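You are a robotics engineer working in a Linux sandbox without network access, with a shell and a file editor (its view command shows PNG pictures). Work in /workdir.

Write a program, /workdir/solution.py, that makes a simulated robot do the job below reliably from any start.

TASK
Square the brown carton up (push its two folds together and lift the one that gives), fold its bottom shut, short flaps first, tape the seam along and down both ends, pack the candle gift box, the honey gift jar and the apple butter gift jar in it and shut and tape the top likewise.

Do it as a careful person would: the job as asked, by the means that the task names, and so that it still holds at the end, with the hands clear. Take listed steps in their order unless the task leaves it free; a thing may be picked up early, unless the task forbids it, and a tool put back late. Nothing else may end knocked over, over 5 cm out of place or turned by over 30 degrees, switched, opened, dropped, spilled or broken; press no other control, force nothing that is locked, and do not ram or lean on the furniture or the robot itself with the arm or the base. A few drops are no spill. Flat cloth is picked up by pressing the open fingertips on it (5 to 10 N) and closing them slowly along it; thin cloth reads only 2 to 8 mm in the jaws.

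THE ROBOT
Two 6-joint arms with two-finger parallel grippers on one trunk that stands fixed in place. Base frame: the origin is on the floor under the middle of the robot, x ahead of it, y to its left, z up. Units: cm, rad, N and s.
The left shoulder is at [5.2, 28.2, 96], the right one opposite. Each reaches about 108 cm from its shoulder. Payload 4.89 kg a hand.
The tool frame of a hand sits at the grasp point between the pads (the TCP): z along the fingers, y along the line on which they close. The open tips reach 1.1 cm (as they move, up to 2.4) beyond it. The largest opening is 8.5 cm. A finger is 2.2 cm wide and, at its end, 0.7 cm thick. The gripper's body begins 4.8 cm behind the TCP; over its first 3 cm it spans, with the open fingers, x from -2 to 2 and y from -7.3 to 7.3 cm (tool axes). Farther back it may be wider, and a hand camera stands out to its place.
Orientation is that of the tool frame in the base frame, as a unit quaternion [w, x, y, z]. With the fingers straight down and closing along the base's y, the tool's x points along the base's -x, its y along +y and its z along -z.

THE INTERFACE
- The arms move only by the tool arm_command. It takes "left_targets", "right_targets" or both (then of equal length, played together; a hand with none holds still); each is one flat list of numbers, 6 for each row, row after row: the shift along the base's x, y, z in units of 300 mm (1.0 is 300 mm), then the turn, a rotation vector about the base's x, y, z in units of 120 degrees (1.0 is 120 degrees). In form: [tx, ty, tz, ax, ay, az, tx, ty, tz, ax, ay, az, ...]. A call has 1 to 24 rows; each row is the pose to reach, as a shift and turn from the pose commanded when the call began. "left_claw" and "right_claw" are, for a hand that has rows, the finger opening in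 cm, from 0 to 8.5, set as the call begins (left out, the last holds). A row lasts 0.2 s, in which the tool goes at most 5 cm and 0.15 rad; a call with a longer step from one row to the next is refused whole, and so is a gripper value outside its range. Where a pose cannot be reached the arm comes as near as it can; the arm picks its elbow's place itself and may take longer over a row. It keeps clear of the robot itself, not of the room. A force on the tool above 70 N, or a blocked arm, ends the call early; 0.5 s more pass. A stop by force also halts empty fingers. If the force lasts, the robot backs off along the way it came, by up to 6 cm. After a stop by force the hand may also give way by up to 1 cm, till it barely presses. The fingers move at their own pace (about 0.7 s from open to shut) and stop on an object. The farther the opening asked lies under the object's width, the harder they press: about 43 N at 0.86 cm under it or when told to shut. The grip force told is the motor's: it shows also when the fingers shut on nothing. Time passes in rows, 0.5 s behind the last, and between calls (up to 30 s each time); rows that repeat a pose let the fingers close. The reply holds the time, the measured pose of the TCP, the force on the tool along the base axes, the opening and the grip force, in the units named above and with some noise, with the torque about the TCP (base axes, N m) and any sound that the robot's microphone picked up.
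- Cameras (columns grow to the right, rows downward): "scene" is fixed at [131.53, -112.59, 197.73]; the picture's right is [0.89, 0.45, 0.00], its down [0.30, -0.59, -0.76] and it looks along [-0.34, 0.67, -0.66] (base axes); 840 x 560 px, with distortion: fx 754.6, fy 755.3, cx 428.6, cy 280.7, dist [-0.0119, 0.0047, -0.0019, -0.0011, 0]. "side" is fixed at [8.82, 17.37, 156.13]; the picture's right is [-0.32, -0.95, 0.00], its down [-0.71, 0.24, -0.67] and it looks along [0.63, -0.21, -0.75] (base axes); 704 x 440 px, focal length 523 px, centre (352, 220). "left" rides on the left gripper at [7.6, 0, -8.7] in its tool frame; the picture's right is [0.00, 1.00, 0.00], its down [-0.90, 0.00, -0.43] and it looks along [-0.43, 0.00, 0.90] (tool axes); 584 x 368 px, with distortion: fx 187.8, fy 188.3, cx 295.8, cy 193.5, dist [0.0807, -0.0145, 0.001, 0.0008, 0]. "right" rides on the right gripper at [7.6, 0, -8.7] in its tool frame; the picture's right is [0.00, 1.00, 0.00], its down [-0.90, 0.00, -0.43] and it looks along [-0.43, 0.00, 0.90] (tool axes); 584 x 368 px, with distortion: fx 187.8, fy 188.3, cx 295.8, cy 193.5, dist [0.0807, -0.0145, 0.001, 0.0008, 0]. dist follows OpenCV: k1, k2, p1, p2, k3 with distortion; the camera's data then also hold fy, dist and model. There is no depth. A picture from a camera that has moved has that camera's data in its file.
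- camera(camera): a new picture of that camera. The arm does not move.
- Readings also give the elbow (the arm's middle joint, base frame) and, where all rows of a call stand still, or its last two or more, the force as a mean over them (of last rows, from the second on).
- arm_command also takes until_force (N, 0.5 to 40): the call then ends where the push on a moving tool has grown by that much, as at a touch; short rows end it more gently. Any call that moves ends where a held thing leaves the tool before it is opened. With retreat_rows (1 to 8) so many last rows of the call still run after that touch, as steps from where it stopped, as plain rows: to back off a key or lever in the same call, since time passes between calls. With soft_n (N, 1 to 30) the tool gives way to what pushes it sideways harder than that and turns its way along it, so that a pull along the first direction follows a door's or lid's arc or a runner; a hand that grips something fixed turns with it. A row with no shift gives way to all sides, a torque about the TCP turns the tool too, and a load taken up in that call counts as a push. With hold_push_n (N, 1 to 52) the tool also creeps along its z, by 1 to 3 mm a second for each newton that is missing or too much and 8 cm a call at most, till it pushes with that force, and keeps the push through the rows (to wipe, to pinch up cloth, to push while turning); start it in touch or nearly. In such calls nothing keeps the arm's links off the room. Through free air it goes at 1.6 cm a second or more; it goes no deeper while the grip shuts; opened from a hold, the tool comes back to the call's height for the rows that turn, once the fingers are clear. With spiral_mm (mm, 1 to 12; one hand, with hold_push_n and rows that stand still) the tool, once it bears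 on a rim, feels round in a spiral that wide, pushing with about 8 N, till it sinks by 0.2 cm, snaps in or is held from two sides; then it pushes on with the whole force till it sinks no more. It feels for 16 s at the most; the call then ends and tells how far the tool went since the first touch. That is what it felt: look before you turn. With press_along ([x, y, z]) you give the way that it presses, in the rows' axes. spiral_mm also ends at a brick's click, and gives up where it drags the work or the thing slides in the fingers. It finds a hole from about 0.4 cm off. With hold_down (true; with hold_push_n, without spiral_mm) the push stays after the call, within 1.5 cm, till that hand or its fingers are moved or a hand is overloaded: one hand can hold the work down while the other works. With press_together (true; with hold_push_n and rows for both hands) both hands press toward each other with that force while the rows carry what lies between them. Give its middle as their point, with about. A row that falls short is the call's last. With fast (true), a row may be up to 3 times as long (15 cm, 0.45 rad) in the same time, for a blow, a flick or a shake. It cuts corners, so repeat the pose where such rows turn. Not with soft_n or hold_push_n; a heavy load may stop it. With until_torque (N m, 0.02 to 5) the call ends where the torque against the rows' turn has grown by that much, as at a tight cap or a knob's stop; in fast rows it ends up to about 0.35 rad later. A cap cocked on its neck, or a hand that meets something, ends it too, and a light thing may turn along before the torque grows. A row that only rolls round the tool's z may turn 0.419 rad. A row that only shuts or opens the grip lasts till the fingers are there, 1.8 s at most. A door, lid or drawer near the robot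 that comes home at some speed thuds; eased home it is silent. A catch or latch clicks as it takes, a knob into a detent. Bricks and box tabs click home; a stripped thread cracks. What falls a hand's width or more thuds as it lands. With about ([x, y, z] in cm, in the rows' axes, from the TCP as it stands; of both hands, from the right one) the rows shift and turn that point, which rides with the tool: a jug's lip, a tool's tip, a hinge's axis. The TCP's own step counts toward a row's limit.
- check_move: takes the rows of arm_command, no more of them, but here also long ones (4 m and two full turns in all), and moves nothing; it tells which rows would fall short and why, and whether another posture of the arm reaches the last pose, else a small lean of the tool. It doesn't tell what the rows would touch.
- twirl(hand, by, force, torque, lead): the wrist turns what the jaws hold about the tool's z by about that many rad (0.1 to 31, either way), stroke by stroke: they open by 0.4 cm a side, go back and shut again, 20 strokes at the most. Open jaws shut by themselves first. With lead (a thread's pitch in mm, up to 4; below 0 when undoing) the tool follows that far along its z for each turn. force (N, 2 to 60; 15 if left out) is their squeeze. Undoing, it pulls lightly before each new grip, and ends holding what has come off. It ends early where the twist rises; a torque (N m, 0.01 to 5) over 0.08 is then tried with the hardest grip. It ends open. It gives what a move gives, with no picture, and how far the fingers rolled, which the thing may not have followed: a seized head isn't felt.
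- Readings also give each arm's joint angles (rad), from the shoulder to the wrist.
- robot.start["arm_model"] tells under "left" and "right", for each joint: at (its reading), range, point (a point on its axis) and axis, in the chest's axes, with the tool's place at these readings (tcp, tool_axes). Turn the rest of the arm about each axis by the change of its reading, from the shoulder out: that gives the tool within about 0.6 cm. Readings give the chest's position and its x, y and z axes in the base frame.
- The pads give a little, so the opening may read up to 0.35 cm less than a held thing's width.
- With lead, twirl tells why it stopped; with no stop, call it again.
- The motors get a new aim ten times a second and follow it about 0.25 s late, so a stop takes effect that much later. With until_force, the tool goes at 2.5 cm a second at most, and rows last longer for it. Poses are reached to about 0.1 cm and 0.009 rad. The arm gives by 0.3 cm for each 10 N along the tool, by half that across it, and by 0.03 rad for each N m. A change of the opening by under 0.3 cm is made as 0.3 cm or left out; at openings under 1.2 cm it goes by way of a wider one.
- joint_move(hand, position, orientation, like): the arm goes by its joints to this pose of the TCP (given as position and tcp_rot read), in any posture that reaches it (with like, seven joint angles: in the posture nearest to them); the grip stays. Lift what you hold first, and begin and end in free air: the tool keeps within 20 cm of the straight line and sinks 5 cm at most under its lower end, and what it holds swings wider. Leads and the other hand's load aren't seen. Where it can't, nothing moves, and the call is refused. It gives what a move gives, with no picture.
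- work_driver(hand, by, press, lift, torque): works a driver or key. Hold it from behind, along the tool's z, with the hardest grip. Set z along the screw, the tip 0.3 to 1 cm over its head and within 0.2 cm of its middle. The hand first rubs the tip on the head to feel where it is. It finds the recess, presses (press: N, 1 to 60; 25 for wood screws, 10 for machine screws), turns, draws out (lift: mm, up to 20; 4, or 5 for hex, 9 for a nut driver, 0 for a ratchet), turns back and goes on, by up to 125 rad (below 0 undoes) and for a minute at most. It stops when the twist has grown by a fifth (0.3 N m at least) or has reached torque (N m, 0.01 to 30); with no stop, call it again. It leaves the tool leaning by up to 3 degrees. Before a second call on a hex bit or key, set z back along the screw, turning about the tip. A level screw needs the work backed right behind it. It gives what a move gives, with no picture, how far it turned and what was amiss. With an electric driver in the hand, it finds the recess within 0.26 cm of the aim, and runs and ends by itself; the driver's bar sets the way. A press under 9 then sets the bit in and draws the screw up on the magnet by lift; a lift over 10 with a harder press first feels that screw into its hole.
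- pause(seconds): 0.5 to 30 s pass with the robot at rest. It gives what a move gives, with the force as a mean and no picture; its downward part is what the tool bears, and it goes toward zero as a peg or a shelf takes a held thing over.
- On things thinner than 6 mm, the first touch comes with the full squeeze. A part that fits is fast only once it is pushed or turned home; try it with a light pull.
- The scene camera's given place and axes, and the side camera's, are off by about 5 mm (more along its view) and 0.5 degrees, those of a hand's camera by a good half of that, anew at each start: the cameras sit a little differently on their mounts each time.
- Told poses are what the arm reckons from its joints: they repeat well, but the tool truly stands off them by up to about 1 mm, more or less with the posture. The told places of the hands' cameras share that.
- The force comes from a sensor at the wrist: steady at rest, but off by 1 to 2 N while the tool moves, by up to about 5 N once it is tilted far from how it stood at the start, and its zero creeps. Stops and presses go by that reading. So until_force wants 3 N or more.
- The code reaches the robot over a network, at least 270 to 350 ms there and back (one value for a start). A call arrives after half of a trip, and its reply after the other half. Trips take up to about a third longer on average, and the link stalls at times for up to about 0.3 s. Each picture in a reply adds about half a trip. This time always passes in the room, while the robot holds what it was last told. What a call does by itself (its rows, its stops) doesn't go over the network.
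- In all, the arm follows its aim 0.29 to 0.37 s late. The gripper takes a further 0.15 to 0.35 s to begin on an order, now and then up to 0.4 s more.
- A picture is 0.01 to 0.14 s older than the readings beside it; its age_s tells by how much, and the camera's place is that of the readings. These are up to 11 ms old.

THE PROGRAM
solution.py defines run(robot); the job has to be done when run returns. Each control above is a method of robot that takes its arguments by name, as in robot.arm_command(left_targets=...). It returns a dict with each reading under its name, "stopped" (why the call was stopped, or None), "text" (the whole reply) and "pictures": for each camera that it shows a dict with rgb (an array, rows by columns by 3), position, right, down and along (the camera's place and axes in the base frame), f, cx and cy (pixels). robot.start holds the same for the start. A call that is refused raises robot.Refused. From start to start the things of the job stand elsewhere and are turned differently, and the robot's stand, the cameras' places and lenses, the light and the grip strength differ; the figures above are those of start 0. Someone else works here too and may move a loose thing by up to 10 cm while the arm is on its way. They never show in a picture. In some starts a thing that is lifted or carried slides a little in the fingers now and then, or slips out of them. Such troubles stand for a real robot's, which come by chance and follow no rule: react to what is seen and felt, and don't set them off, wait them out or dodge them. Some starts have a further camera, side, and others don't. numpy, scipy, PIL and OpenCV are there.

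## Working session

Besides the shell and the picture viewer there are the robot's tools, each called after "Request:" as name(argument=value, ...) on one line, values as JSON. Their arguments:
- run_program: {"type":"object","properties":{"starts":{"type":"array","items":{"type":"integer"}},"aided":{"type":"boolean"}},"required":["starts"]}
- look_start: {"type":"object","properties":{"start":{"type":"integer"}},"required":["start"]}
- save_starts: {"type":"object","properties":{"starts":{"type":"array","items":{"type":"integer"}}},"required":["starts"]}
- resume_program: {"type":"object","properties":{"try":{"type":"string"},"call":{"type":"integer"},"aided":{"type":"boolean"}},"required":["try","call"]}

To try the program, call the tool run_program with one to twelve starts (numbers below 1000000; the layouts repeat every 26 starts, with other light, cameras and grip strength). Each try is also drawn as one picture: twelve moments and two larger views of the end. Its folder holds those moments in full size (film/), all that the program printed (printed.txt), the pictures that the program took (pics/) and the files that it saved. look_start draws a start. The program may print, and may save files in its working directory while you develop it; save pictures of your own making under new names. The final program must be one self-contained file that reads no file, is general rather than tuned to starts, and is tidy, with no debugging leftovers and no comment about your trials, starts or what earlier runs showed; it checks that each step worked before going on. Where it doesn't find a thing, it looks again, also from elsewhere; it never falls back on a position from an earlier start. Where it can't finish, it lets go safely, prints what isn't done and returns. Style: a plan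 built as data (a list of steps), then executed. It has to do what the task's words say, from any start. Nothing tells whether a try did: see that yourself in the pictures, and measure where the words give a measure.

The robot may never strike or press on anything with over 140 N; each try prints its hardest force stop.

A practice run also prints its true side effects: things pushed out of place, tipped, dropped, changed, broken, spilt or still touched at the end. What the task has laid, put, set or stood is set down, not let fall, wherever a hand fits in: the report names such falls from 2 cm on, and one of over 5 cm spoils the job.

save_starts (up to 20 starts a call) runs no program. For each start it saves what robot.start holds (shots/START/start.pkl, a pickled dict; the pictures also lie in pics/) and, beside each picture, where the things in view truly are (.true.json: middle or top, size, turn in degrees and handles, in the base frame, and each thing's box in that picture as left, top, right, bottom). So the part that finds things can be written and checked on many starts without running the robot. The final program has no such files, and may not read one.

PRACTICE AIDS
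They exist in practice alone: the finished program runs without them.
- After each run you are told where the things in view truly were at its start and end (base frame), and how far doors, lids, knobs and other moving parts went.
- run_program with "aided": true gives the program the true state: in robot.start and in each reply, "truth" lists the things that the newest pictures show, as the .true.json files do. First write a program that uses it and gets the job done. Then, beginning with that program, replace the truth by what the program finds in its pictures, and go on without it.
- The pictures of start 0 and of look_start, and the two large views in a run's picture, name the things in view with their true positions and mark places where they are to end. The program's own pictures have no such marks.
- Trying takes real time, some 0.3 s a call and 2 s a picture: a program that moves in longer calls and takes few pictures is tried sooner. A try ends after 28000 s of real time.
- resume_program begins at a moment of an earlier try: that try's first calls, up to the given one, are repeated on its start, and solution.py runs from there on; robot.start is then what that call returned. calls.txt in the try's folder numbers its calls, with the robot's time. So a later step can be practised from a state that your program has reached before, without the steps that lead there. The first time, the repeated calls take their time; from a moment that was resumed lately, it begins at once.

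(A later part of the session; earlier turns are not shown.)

View /workdir/tmp/a.png

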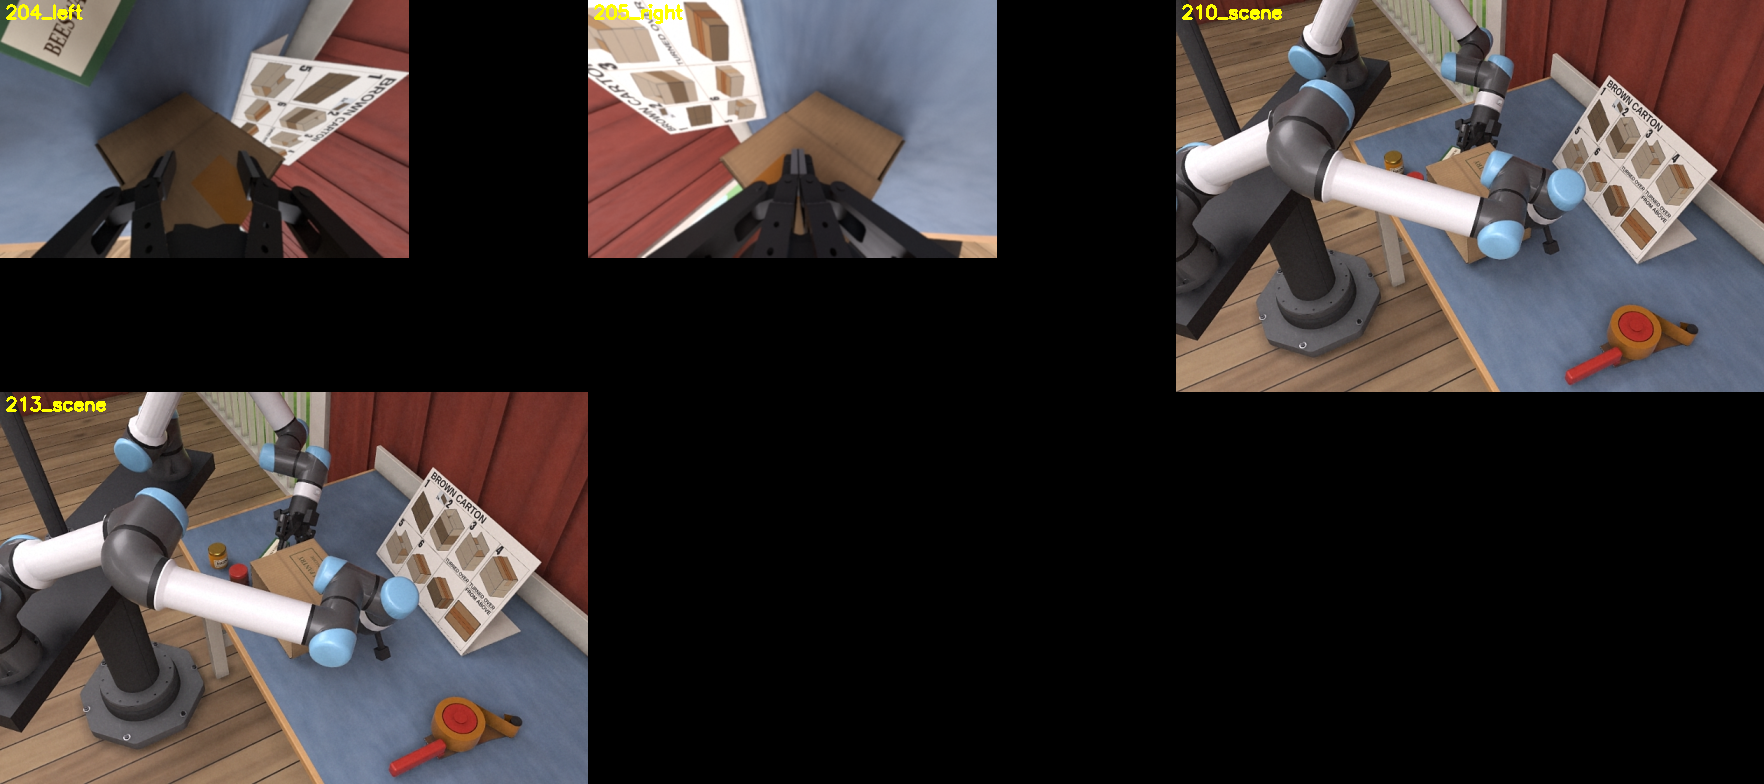

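```bash
cd /workdir/dev; ls -la; cat geo.py kin.py
```

```text
total 140
drwxr-xr-x 2 agent agent 4096 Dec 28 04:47 .
drwxr-xr-x 8 agent agent 4096 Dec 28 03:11 ..
-rw-r--r-- 1 agent agent 1041 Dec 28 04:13 crop.py
-rw-r--r-- 1 agent agent 1882 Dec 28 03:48 dbg.py
-rw-r--r-- 1 agent agent  653 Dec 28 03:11 e1.py
-rw-r--r-- 1 agent agent  987 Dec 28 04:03 e10.py
-rw-r--r-- 1 agent agent 1314 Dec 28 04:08 e11.py
-rw-r--r-- 1 agent agent  708 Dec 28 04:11 e12.py
-rw-r--r-- 1 agent agent  505 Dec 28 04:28 e13.py
-rw-r--r-- 1 agent agent 1292 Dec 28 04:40 e14.py
-rw-r--r-- 1 agent agent  849 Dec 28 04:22 e15.py
-rw-r--r-- 1 agent agent 1991 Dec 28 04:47 e16.py
-rw-r--r-- 1 agent agent   47 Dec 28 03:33 e2.py
-rw-r--r-- 1 agent agent  224 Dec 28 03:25 e3.py
-rw-r--r-- 1 agent agent 1050 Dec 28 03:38 e4.py
-rw-r--r-- 1 agent agent  626 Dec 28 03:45 e5.py
-rw-r--r-- 1 agent agent 1127 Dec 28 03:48 e6.py
-rw-r--r-- 1 agent agent  968 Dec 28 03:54 e7.py
-rw-r--r-- 1 agent agent 1315 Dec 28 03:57 e8.py
-rw-r--r-- 1 agent agent  520 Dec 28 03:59 e9.py
-rw-r--r-- 1 agent agent 1027 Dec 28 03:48 fl.py
-rw-r--r-- 1 agent agent 2260 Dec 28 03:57 geo.py
-rw-r--r-- 1 agent agent 1749 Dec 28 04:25 gun.py
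-rw-r--r-- 1 agent agent 1357 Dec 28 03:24 gunlist.py
-rw-r--r-- 1 agent agent 3085 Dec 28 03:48 kin.py
-rwxr-xr-x 1 agent agent   96 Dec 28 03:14 lg.sh
-rwxr-xr-x 1 agent agent  146 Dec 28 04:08 lib.sh
-rwxr-xr-x 1 agent agent   83 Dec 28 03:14 mk.sh
-rw-r--r-- 1 agent agent  622 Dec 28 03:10 ortho_all.py
-rw-r--r-- 1 agent agent 4455 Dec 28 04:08 rig.py
-rw-r--r-- 1 agent agent 1119 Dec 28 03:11 sheet.py
-rw-r--r-- 1 agent agent 2689 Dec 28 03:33 st.py
-rw-r--r-- 1 agent agent 1868 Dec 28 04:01 t.py
import math
import re
import numpy as np
import cv2
from scipy.spatial.transform import Rotation as Rot

def V(*a): return np.array(a, float)
def unit(v):
    v = np.asarray(v, float); return v / np.linalg.norm(v)
def rotv(v): return Rot.from_rotvec(np.asarray(v, float)).as_matrix()
def logr(R): return Rot.from_matrix(R).as_rotvec()
def quat_mat(q): return Rot.from_quat([q[1], q[2], q[3], q[0]]).as_matrix()
def mat_quat(R):
    x, y, z, w = Rot.from_matrix(R).as_quat(); return [w, x, y, z]
def frame(z, y=None, x=None):
    z = unit(z)
    if y is not None:
        y = unit(y - z * np.dot(y, z)); return np.column_stack([np.cross(y, z), y, z])
    x = unit(x - z * np.dot(x, z)); return np.column_stack([x, np.cross(z, x), z])

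class Cam:
    def __init__(s, p):
        s.rgb = p.get('rgb')
        s.pos = np.array(p['position'], float)
        s.R = np.array([p['right'], p['down'], p['along']], float)
        s.K = np.array([[p['f'], 0, p['cx']], [0, p.get('fy', p['f']), p['cy']], [0, 0, 1]], float)
        s.dist = np.array(p.get('dist', [0] * 5), float)
    def project(s, P):
        P = np.atleast_2d(P); c = (P - s.pos) @ s.R.T
        x, y = c[:, 0] / c[:, 2], c[:, 1] / c[:, 2]
        k1, k2, p1, p2, k3 = s.dist; r = x * x + y * y
        g = 1 + k1 * r + k2 * r * r + k3 * r ** 3
        xd = x * g + 2 * p1 * x * y + p2 * (r + 2 * x * x); yd = y * g + p1 * (r + 2 * y * y) + 2 * p2 * x * y
        return np.column_stack([s.K[0, 0] * xd + s.K[0, 2], s.K[1, 1] * yd + s.K[1, 2]])
    def rays(s, uv):
        uv = np.asarray(uv, float).reshape(-1, 1, 2)
        n = cv2.undistortPoints(uv, s.K, s.dist).reshape(-1, 2)
        return np.column_stack([n, np.ones(len(n))]) @ s.R
    def on_plane(s, uv, z):
        d = s.rays(uv); return s.pos + d * ((z - s.pos[2]) / d[:, 2])[:, None]
    def ortho(s, x0, x1, y0, y1, z, res):
        X, Y = np.meshgrid(np.arange(x0, x1, res), np.arange(y1, y0, -res))
        P = np.column_stack([X.ravel(), Y.ravel(), np.full(X.size, z)])
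        uv = s.project(P).astype(np.float32)
        c = (P - s.pos) @ s.R.T
        uv[(c[:, 2] < 0.1) | (np.hypot(c[:, 0], c[:, 1]) > 2.0 * c[:, 2])] = -100
        return cv2.remap(s.rgb, uv[:, 0].reshape(X.shape), uv[:, 1].reshape(X.shape), cv2.INTER_LINEAR)
UP = V(0, 0, 1)
LIMITS = np.array([[-2.967, 2.967], [-1.658, 1.955], [0.035, 2.862], [-1.152, 4.765], [-2.967, 2.967], [-3.054, 3.054]])
MIRROR = np.diag([1.0, -1.0, 1.0])

def ik(h, p, R, wrist=1):
    if h == 'left': p, R = MIRROR @ p, MIRROR @ R @ MIRROR
    x, z = R[:, 0], R[:, 2]
    w2 = p - 24.2 * z - V(6, -42, 96)
    r = math.hypot(w2[0], w2[1])
    if r < 14: return None, -99
    q1 = math.atan2(w2[1], w2[0]) - math.asin(13.4 / r)
    e = V(math.cos(q1), math.sin(q1), 0); n = V(-e[1], e[0], 0)
    q5 = wrist * math.acos(np.clip(z @ n, -1, 1))
    psi = math.atan2(-wrist * (z @ e), -wrist * z[2])
    m = e * math.cos(psi) - UP * math.sin(psi)
    q6 = math.atan2(np.cross(-m, x) @ z, -m @ x)
    a, b = w2 @ e - 10 * (m @ e), w2[2] - 10 * m[2]
    d = math.hypot(a, b)
    q3 = math.acos(np.clip((d * d - 42.5 ** 2 - 39.2 ** 2) / (2 * 42.5 * 39.2), -1, 1))
    q2 = math.atan2(a, b) - math.atan2(39.2 * math.sin(q3), 42.5 + 39.2 * math.cos(q3))
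    q4 = (q2 + q3 - psi + 1.33) % (2 * math.pi) - 1.33
    return V(q1, q2, q3, q4, q5, q6), 81.7 - d

def fk(h, q):
    e = V(math.cos(q[0]), math.sin(q[0]), 0); n = V(-e[1], e[0], 0)
    psi = q[1] + q[2] - q[3]; m = e * math.cos(psi) - UP * math.sin(psi)
    s = V(6, -42, 96)
    el = s + 42.5 * (e * math.sin(q[1]) + UP * math.cos(q[1]))
    w1 = el + 39.2 * (e * math.sin(q[1] + q[2]) + UP * math.cos(q[1] + q[2]))
    w2 = w1 + 10 * m + 13.4 * n
    z = n * math.cos(q[4]) - math.sin(q[4]) * (e * math.sin(psi) + UP * math.cos(psi))
    R = frame(z, x=rotv(z * q[5]) @ -m); p = w2 + 24.2 * z
    return (MIRROR @ p, MIRROR @ R @ MIRROR) if h == 'left' else (p, R)

def swing(h, a, b, step=4.0, turn=0.13):
    qa, qb = ik(h, *a)[0], ik(h, *b)[0]
    n = max(1, math.ceil(np.abs(qb - qa).max() / turn))
    while True:
        path = [(a[0] + (b[0] - a[0]) * k / n, fk(h, qa + (qb - qa) * k / n)[1]) for k in range(n + 1)]
        path[0], path[-1] = a, b
        if all(np.linalg.norm(q[0] - p[0]) <= step and np.linalg.norm(logr(q[1] @ p[1].T)) <= turn for p, q in zip(path, path[1:])): return path[1:]
        n += 1

def arm_balls(h, p, R):
    q, reach = ik(h, p, R)
    if q is None: return None
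    e = V(math.cos(q[0]), math.sin(q[0]), 0); n = V(-e[1], e[0], 0)
    psi = q[1] + q[2] - q[3]; m = e * math.cos(psi) - UP * math.sin(psi)
    s = V(6, -42, 96)
    el = s + 42.5 * (e * math.sin(q[1]) + UP * math.cos(q[1]))
    w1 = el + 39.2 * (e * math.sin(q[1] + q[2]) + UP * math.cos(q[1] + q[2]))
    B = [(*(s + (el - s) * k + 13.8 * n), 6.2) for k in (0.5, 0.75, 1.0)] + [(*(el + 6 * n), 6.2), (*el, 6.2)]
    B += [(*(el + (w1 - el) * k + 0.7 * n), 4.5) for k in (0.2, 0.36, 0.52, 0.68, 0.84)]
    B += [(*(w1 + k * n), 4.5) for k in (-1.5, 4, 9)] + [(*(w1 + 13.4 * n + k * m), 4.5) for k in (-1.5, 4)]
    B = np.array(B)
    if h == 'left': B[:, 1] *= -1
    T = np.array([(0, 0, -25.7, 4.5), (0, 0, -20, 4.3), (0, 0, -15, 4.0), (0, 0, -11, 4.0), (7.8, 0, -9.5, 2.6), (4.5, 0, -11.5, 2.0), (0, 3.5, -6, 2.5), (0, -3.5, -6, 2.5)])
    T[:, :3] = p + T[:, :3] @ R.T
    return np.vstack([B, T]), q, reach
```

```bash
cd /workdir/dev; cat rig.py dbg.py st.py gun.py fl.py mk.sh lib.sh lg.sh
```

```text
HANDS = ('left', 'right')

def between(a, b, step=4.0, turn=0.13):
    d = b[0] - a[0]; w = logr(b[1] @ a[1].T)
    n = max(1, math.ceil(np.linalg.norm(d) / step - 1e-6), math.ceil(np.linalg.norm(w) / turn - 1e-6))
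    return [(a[0] + d * k / n, rotv(w * k / n) @ a[1]) for k in range(1, n + 1)]

class Rig:
    def __init__(s, robot):
        s.robot = robot; s.r = robot.start; s.truth = {}; s.axes = np.eye(3); s.origin = V(0, 0, 0)
        s.note(robot.start)
        s.cmd = {h: s.pose(h) for h in HANDS}
    def note(s, r):
        if 'left_position' in r: s.r = r
        t = r.get('truth')
        if t:
            for k in (t['things'] if isinstance(t, dict) else t): s.truth[k['name']] = k
        return r
    def pose(s, h): return V(*s.r[h + '_position']), quat_mat(s.r[h + '_tcp_rot'])
    def force(s, h): return V(*s.r[h + '_contact_force'])
    def sync(s, h): s.cmd[h] = s.pose(h)
    def show(s, tag='', hands=HANDS):
        r = s.r
        print(tag, 't=%.1f' % r['t'], 'STOP ' + str(r['stopped'])[10:62] if r.get('stopped') else '', *[
            '| %s p %.1f %.1f %.1f e%.1f F %.1f %.1f %.1f w%.1f' % (h[0], *(s.axes.T @ (s.pose(h)[0] - s.origin)), np.linalg.norm(s.cmd[h][0] - s.pose(h)[0]),
             *(s.axes.T @ s.force(h)), r[h + '_grip_width']) for h in hands])
    def rows(s, paths, claws=None, **kw):
        n = max(len(p) for p in paths.values())
        paths = {h: list(p) + [p[-1]] * (n - len(p)) for h, p in paths.items()}
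        i = 0
        while i < n:
            args = dict(kw)
            for h, p in paths.items():
                p0, R0 = s.cmd[h]
                args[h + '_targets'] = [float(x) for q, R in p[i:i + 24] for x in (*((q - p0) / 30), *(logr(R @ R0.T) / (2 * math.pi / 3)))]
                if claws and h in claws and i == 0: args[h + '_claw'] = claws[h]
            r = s.note(s.robot.arm_command(**args))
            for h, p in paths.items(): s.cmd[h] = p[i:i + 24][-1]
            extra = [l for l in r['text'].split('\n') if not l.startswith(('t:', 'left_', 'right_', 'chest', 'stopped in')) and 'joints allow' not in l]
            if extra: print('   !!', extra)
            if r['stopped'] or 'out of reach' in r['text'] or 'soft_n' in kw or 'hold_push_n' in kw:
                for h in paths: s.sync(h)
            if not r['stopped']: i += 24
            elif 'left the tool' in r['stopped']:
                print('   (left the tool)'); i += max(int(re.search(r'row (\d+)', r['stopped'])[1]) - 2, 0); claws = None
            else: break
        return r
    def go(s, h, *poses, step=4.0, turn=0.13, claw=None, **kw):
        path = []; a = s.cmd[h]
        for b in poses:
            b = (V(*b[0]), a[1] if b[1] is None else b[1])
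            path += between(a, b, step, turn); a = b
        return s.rows({h: path}, None if claw is None else {h: claw}, **kw)
    def both(s, left, right, step=4.0, turn=0.13, claws=None, **kw):
        paths = {'left': [], 'right': []}; a = dict(s.cmd)
        for b in zip(left, right):
            b = {h: (V(*x[0]), a[h][1] if x[1] is None else x[1]) for h, x in zip(HANDS, b)}
            n = max(len(between(a[h], b[h], step, turn)) for h in HANDS)
            for h in HANDS:
                d = b[h][0] - a[h][0]; w = logr(b[h][1] @ a[h][1].T)
                paths[h] += [(a[h][0] + d * k / n, rotv(w * k / n) @ a[h][1]) for k in range(1, n + 1)]
            a = b
        return s.rows(paths, claws, **kw)
    def shift(s, h, d, **kw): return s.go(h, (s.cmd[h][0] + V(*d), None), **kw)
    def claw(s, h, w, n=1): return s.rows({h: [s.cmd[h]] * n}, {h: w})
    def jump(s, h, p, R, like=None):
        kw = {} if like is None else {'like': [float(x) for x in like]}
        r = s.note(s.robot.joint_move(hand=h, position=[float(x) for x in p], orientation=[float(x) for x in mat_quat(R)], **kw))
        s.sync(h); return r
    def look(s, name):
        return Cam(s.note(s.robot.camera(camera=name))['pictures'][name])
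    def aim(s, h, eye, at, right):
        along = unit(V(*at) - V(*eye)); right = unit(V(*right) - along * np.dot(right, along))
        C = np.column_stack([right, np.cross(along, right), along])
        T = np.column_stack([[0, 1, 0], unit([-0.9032, 0, -0.4292]), unit([-0.4292, 0, 0.9032])])
        R = C @ T.T
        return V(*eye) - R @ V(7.6, 0, -8.7), R
    def swing(s, goals, claws=None):
        paths = {h: swing(h, s.cmd[h], b) for h, b in goals.items()}
        return s.rows(paths, claws)
def tr(g, tag=''):
    T = g.truth; r = g.r.get('truth') or []
    now = {t['name'] for t in r}
    def a(n):
        n = 'brown carton ' + n
        return ('%.0f' % T[n]['now'] + ('' if n in now else '?')) if n in T else '-'
    c = T.get('brown carton', {})
    print('   T', tag, 'wall', wall(g), 'bot', *[a(s + ' bottom flap') for s in ('left', 'right', 'front', 'back')],
          'top', *[a(s + ' top flap') for s in ('left', 'right', 'front', 'back')], 'c', c.get('centre'), c.get('yaw'), c.get('tilt'), '' if 'brown carton' in now else '?')
def pq(g, h, p, R):
    q, m = ik(h, V(*p), R); print('   ik', h, np.round(q, 2), round(m, 1))
import sys, io
_out = open('log.txt', 'w')
def print(*a, **k):
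    _out.write(' '.join(str(x) for x in a) + '\n'); _out.flush()

def wall(g):
    for t in g.r.get('truth') or []:
        if t['name'] in ('brown carton right wall', 'brown carton left wall'): return t['now']
def cframe(g):
    c = g.truth['brown carton']; yaw = math.radians(c['yaw']); O = V(*c['centre'][:2], 74)
    u = V(math.cos(yaw), math.sin(yaw), 0); v = np.cross(UP, u)
    g.origin = O; g.axes = np.column_stack([u, v, UP]); return O, u, v
def rad(d): return math.radians(d)
def setframe(g, x, y, yaw):
    yaw = rad(yaw); O = V(x, y, 74); u = V(math.cos(yaw), math.sin(yaw), 0); v = np.cross(UP, u)
    g.origin = O; g.axes = np.column_stack([u, v, UP]); return O, u, v
def chk(tag, L=None, R=None):
    out = []; B = {}
    for h, x in (('left', L), ('right', R)):
        if x is None: continue
        B[h], q, m = arm_balls(h, *x)
        out.append('%s q%s reach %.1f low %.1f' % (h[0], np.round(q, 1), m, (B[h][:, 2] - B[h][:, 3]).min() - 74))
    if len(B) == 2:
        a, b = B['left'], B['right']; out.append('gap %.1f' % (np.linalg.norm(a[:, None, :3] - b[None, :, :3], axis=2) - a[:, None, 3] - b[None, :, 3]).min())
    print('   chk', tag, *out)
def tip_reach(w): return float(np.interp(w, [0, 3, 5, 7, 8.5], [2.4, 2.3, 2.05, 1.6, 1.1]))
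def fold_pose(O, u, th, pen=0.0, depth=1.5, lean=0):
    t = rad(th); l = rad(lean); v = np.cross(UP, u)
    R = rotv(-v * l) @ frame(-UP, x=u)
    n = u * math.cos(l) + UP * math.sin(l)
    c = O + u * (11 + 15 * math.cos(t)) + UP * (0.35 + 15 * math.sin(t))
    c = c + n * (0.35 * max(math.cos(l - t + math.pi / 2), math.sin(l)) - pen)
    return c - R @ V(-1.1, 0, 2.05 - depth), R
def square1(g):
    O, u, v = cframe(g)
    R0 = frame(-UP, x=-u); R1 = frame(-UP, x=u)
    pL = O + u * -13.0 + UP * 3.2; pR = O + u * 28.3 + UP * 3.2
    g.both([(pL + UP * 8, R0), (pL, R0)], [(pR + UP * 8, R1), (pR, R1)], claws={'left': 5, 'right': 5})
    for h in HANDS:
        g.shift(h, (0, 0, -3), step=0.3, until_force=4); g.shift(h, (0, 0, 0.05))
    g.shift('right', -u * 4, step=0.25, until_force=8); g.show('met')
    pl, pr = g.pose('left')[0], g.pose('right')[0]
    O = pl + u * 12.1; O[2] = 74; g.origin = O
    g.both([(pl + u * 1.4, R0)], [(pr - u * 1.65, R1)], step=0.2); g.show(wall(g))
    L = []; Rr = []
    for th, pen, depth, lp in ((5, 1.65, 1.0, 1.4), (10, 1.6, 1.0, 1.4), (20, 1.0, 1.0, 0.8), (30, 0.5, 1.3, 0.4), (45, 0.3, 1.6, 0.2), (60, 0.1, 1.6, 0.0)):
        L.append((pl + u * lp, R0)); Rr.append(fold_pose(O, u, th, pen, depth))
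    g.both(L, Rr, step=0.6); g.show(wall(g)); tr(g)
    b = rad(38); RL = rotv(-v * b) @ R0
    pl2 = O + u * -11.5 + UP * (0.25 + 2.2 * math.sin(b)) - RL @ V(-1.1, 0, 2.05)
    g.go('left', (pl - u * 0.5, R0), (pl2 - u * 0.5, RL), (pl2, RL), step=1, turn=0.08); g.show(wall(g)); tr(g)
    lean = lambda th: float(np.interp(th, [60, 85, 105, 115, 135], [0, 25, 45, 55, 55]))
    for a in (70, 85, 105, 115, 135): pq(g, 'right', *fold_pose(O, u, a, 0, 1.6, lean(a)))
    g.go('right', *[fold_pose(O, u, a, 0.1, 1.6, lean(a)) for a in range(65, 106, 5)], step=1.3); g.show(wall(g)); tr(g)
    g.look('scene')
    g.both([(pl2 - u * 6 + UP * 3, RL), (pl2 - u * 14 + UP * 12, RL)], [fold_pose(O, u, a, 0.2, 1.6, lean(a)) for a in (108, 112)], step=2); g.show(wall(g)); tr(g)
    for k, hold in enumerate((0, 10, 0)):
        g.go('right', *[fold_pose(O, u, a, 0.2, 1.6, lean(a)) for a in range(115, 136, 5)], step=1.0); g.show(wall(g)); tr(g)
        if k == 0: g.look('scene')
        if hold: g.note(g.robot.pause(seconds=hold)); g.show()
        g.go('right', *[fold_pose(O, u, a, 0.2, 1.6, lean(a)) for a in range(130, 109, -5)], step=1.0); g.show(wall(g))
    g.go('right', *[fold_pose(O, u, a, 0.0 if a > 95 else -0.2, 1.6, lean(a)) for a in range(105, 59, -5)], step=1.3); g.show(wall(g)); tr(g)
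    g.note(g.robot.pause(seconds=10)); tr(g)
ROLLER = V(23.35, -3.45, 0)
def gun_truth(g):
    t = g.truth['red tape gun']; yaw = rad(t['yaw']); a = V(math.cos(yaw), math.sin(yaw), 0); b = np.cross(UP, a)
    o = V(*t['centre']) - 9.3 * a - 2.1 * b; o[2] = 76.9
    return o, np.column_stack([a, b, UP])
BETA = rad(45)
GRIP = (V(3.5, 0, 0.4), frame(V(math.sin(BETA), 0, -math.cos(BETA)), x=V(1, 0, 1)))
def tool_of_gun(o, G): return o + G @ GRIP[0], G @ GRIP[1]
def gun_pose(roller, t, alpha):
    al = rad(alpha); a = -UP * math.cos(al) - t * math.sin(al); c = np.cross(UP, t)
    G = np.column_stack([a, np.cross(c, a), c])
    return tool_of_gun(roller - G @ ROLLER, G)
def ft(g, h='right'):
    print('     F', np.round(g.axes.T @ g.force(h), 1), 'T', np.round(g.axes.T @ V(*g.r[h + '_ft_torque']), 2), 'w', g.r[h + '_grip_width'], g.r[h + '_grip_force'])
def take_gun(g):
    o, G = gun_truth(g)
    p, R = tool_of_gun(o, G); pq(g, 'right', p, R)
    g.go('right', (p + UP * 12 - R[:, 2] * 3, R), claw=5.5); g.look('right')
    o, G = gun_truth(g); p, R = tool_of_gun(o, G); print(g.truth['red tape gun'])
    g.go('right', (p - R[:, 2] * 3 + UP * 3, R), (p, R), step=1.5); g.show()
    g.claw('right', 0, 2); g.show(); ft(g); g.look('right')
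    g.shift('right', (0, 0, 10), step=1.5); g.show(); ft(g); g.look('right'); print(g.truth['red tape gun'])
def roll_pose(O, t, x, z, phi, f, al):
    n = -t * math.cos(rad(phi)) + UP * math.sin(rad(phi))
    a = -UP * math.cos(rad(al)) - t * math.sin(rad(al)); b = np.cross(np.cross(UP, t), a)
    give = f * (0.04 * a * (a @ n) + 0.12 * b * (b @ n))
    return gun_pose(O - t * x + UP * z + n * 1.25 - give, t, al)
def edge(x0, top, phi, r=0.45):
    return x0 - math.copysign(r, x0) + r * math.cos(rad(phi)), top - r + r * math.sin(rad(phi))
def tip_reach(w): return float(np.interp(w, [0, 3, 5, 7, 8.5], [2.4, 2.3, 2.05, 1.6, 1.1]))
def touch(P, n, R, w):
    k = -R.T @ n; tip = V(0, 0, tip_reach(w))
    return P - R @ tip + n * (1.1 * abs(k[0]) + (w / 2 + 0.7) * abs(k[1])), R
def side_pose(c, out, roll_axis, roll, gap, w=6.0, gamma=60):
    d = rotv(roll_axis * rad(roll)) @ -UP; z = -out * math.cos(rad(gamma)) + d * math.sin(rad(gamma))
    return touch(c + out * (11.35 + gap), out, frame(z, x=out), w)
def tip_poses(c, u, roll, gap): return side_pose(c, -u, u, roll, gap), side_pose(c, u, u, roll, gap)
def two(g, pairs, **kw): return g.both([p[0] for p in pairs], [p[1] for p in pairs], **kw)
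def yaw_dir(d): return V(math.cos(rad(d)), math.sin(rad(d)), 0)
def flap_pose(c, out, half, th, r, lean, w, gap=0.0):
    t = rad(th); l = rad(lean)
    d = UP * math.cos(t) - out * math.sin(t); n = out * math.cos(t) + UP * math.sin(t)
    R = frame(-UP * math.cos(l) - out * math.sin(l), x=out)
    return touch(c + out * half + d * r + n * (0.35 + gap), n, R, w)
#!/bin/bash
cd /workdir/dev; cat geo.py kin.py rig.py dbg.py "$@" > ../solution.py
#!/bin/bash
cd /workdir/dev; cat geo.py kin.py rig.py dbg.py "$@" | sed "s/^_out = open('log.txt', 'w')/_out = sys.stdout/" > /workdir/tmp/lib.py
#!/bin/bash
d=$(ls -dt /workdir/runs/*/ | head -1); echo $d; cat $d/log.txt | cut -c1-${1:-260}
```

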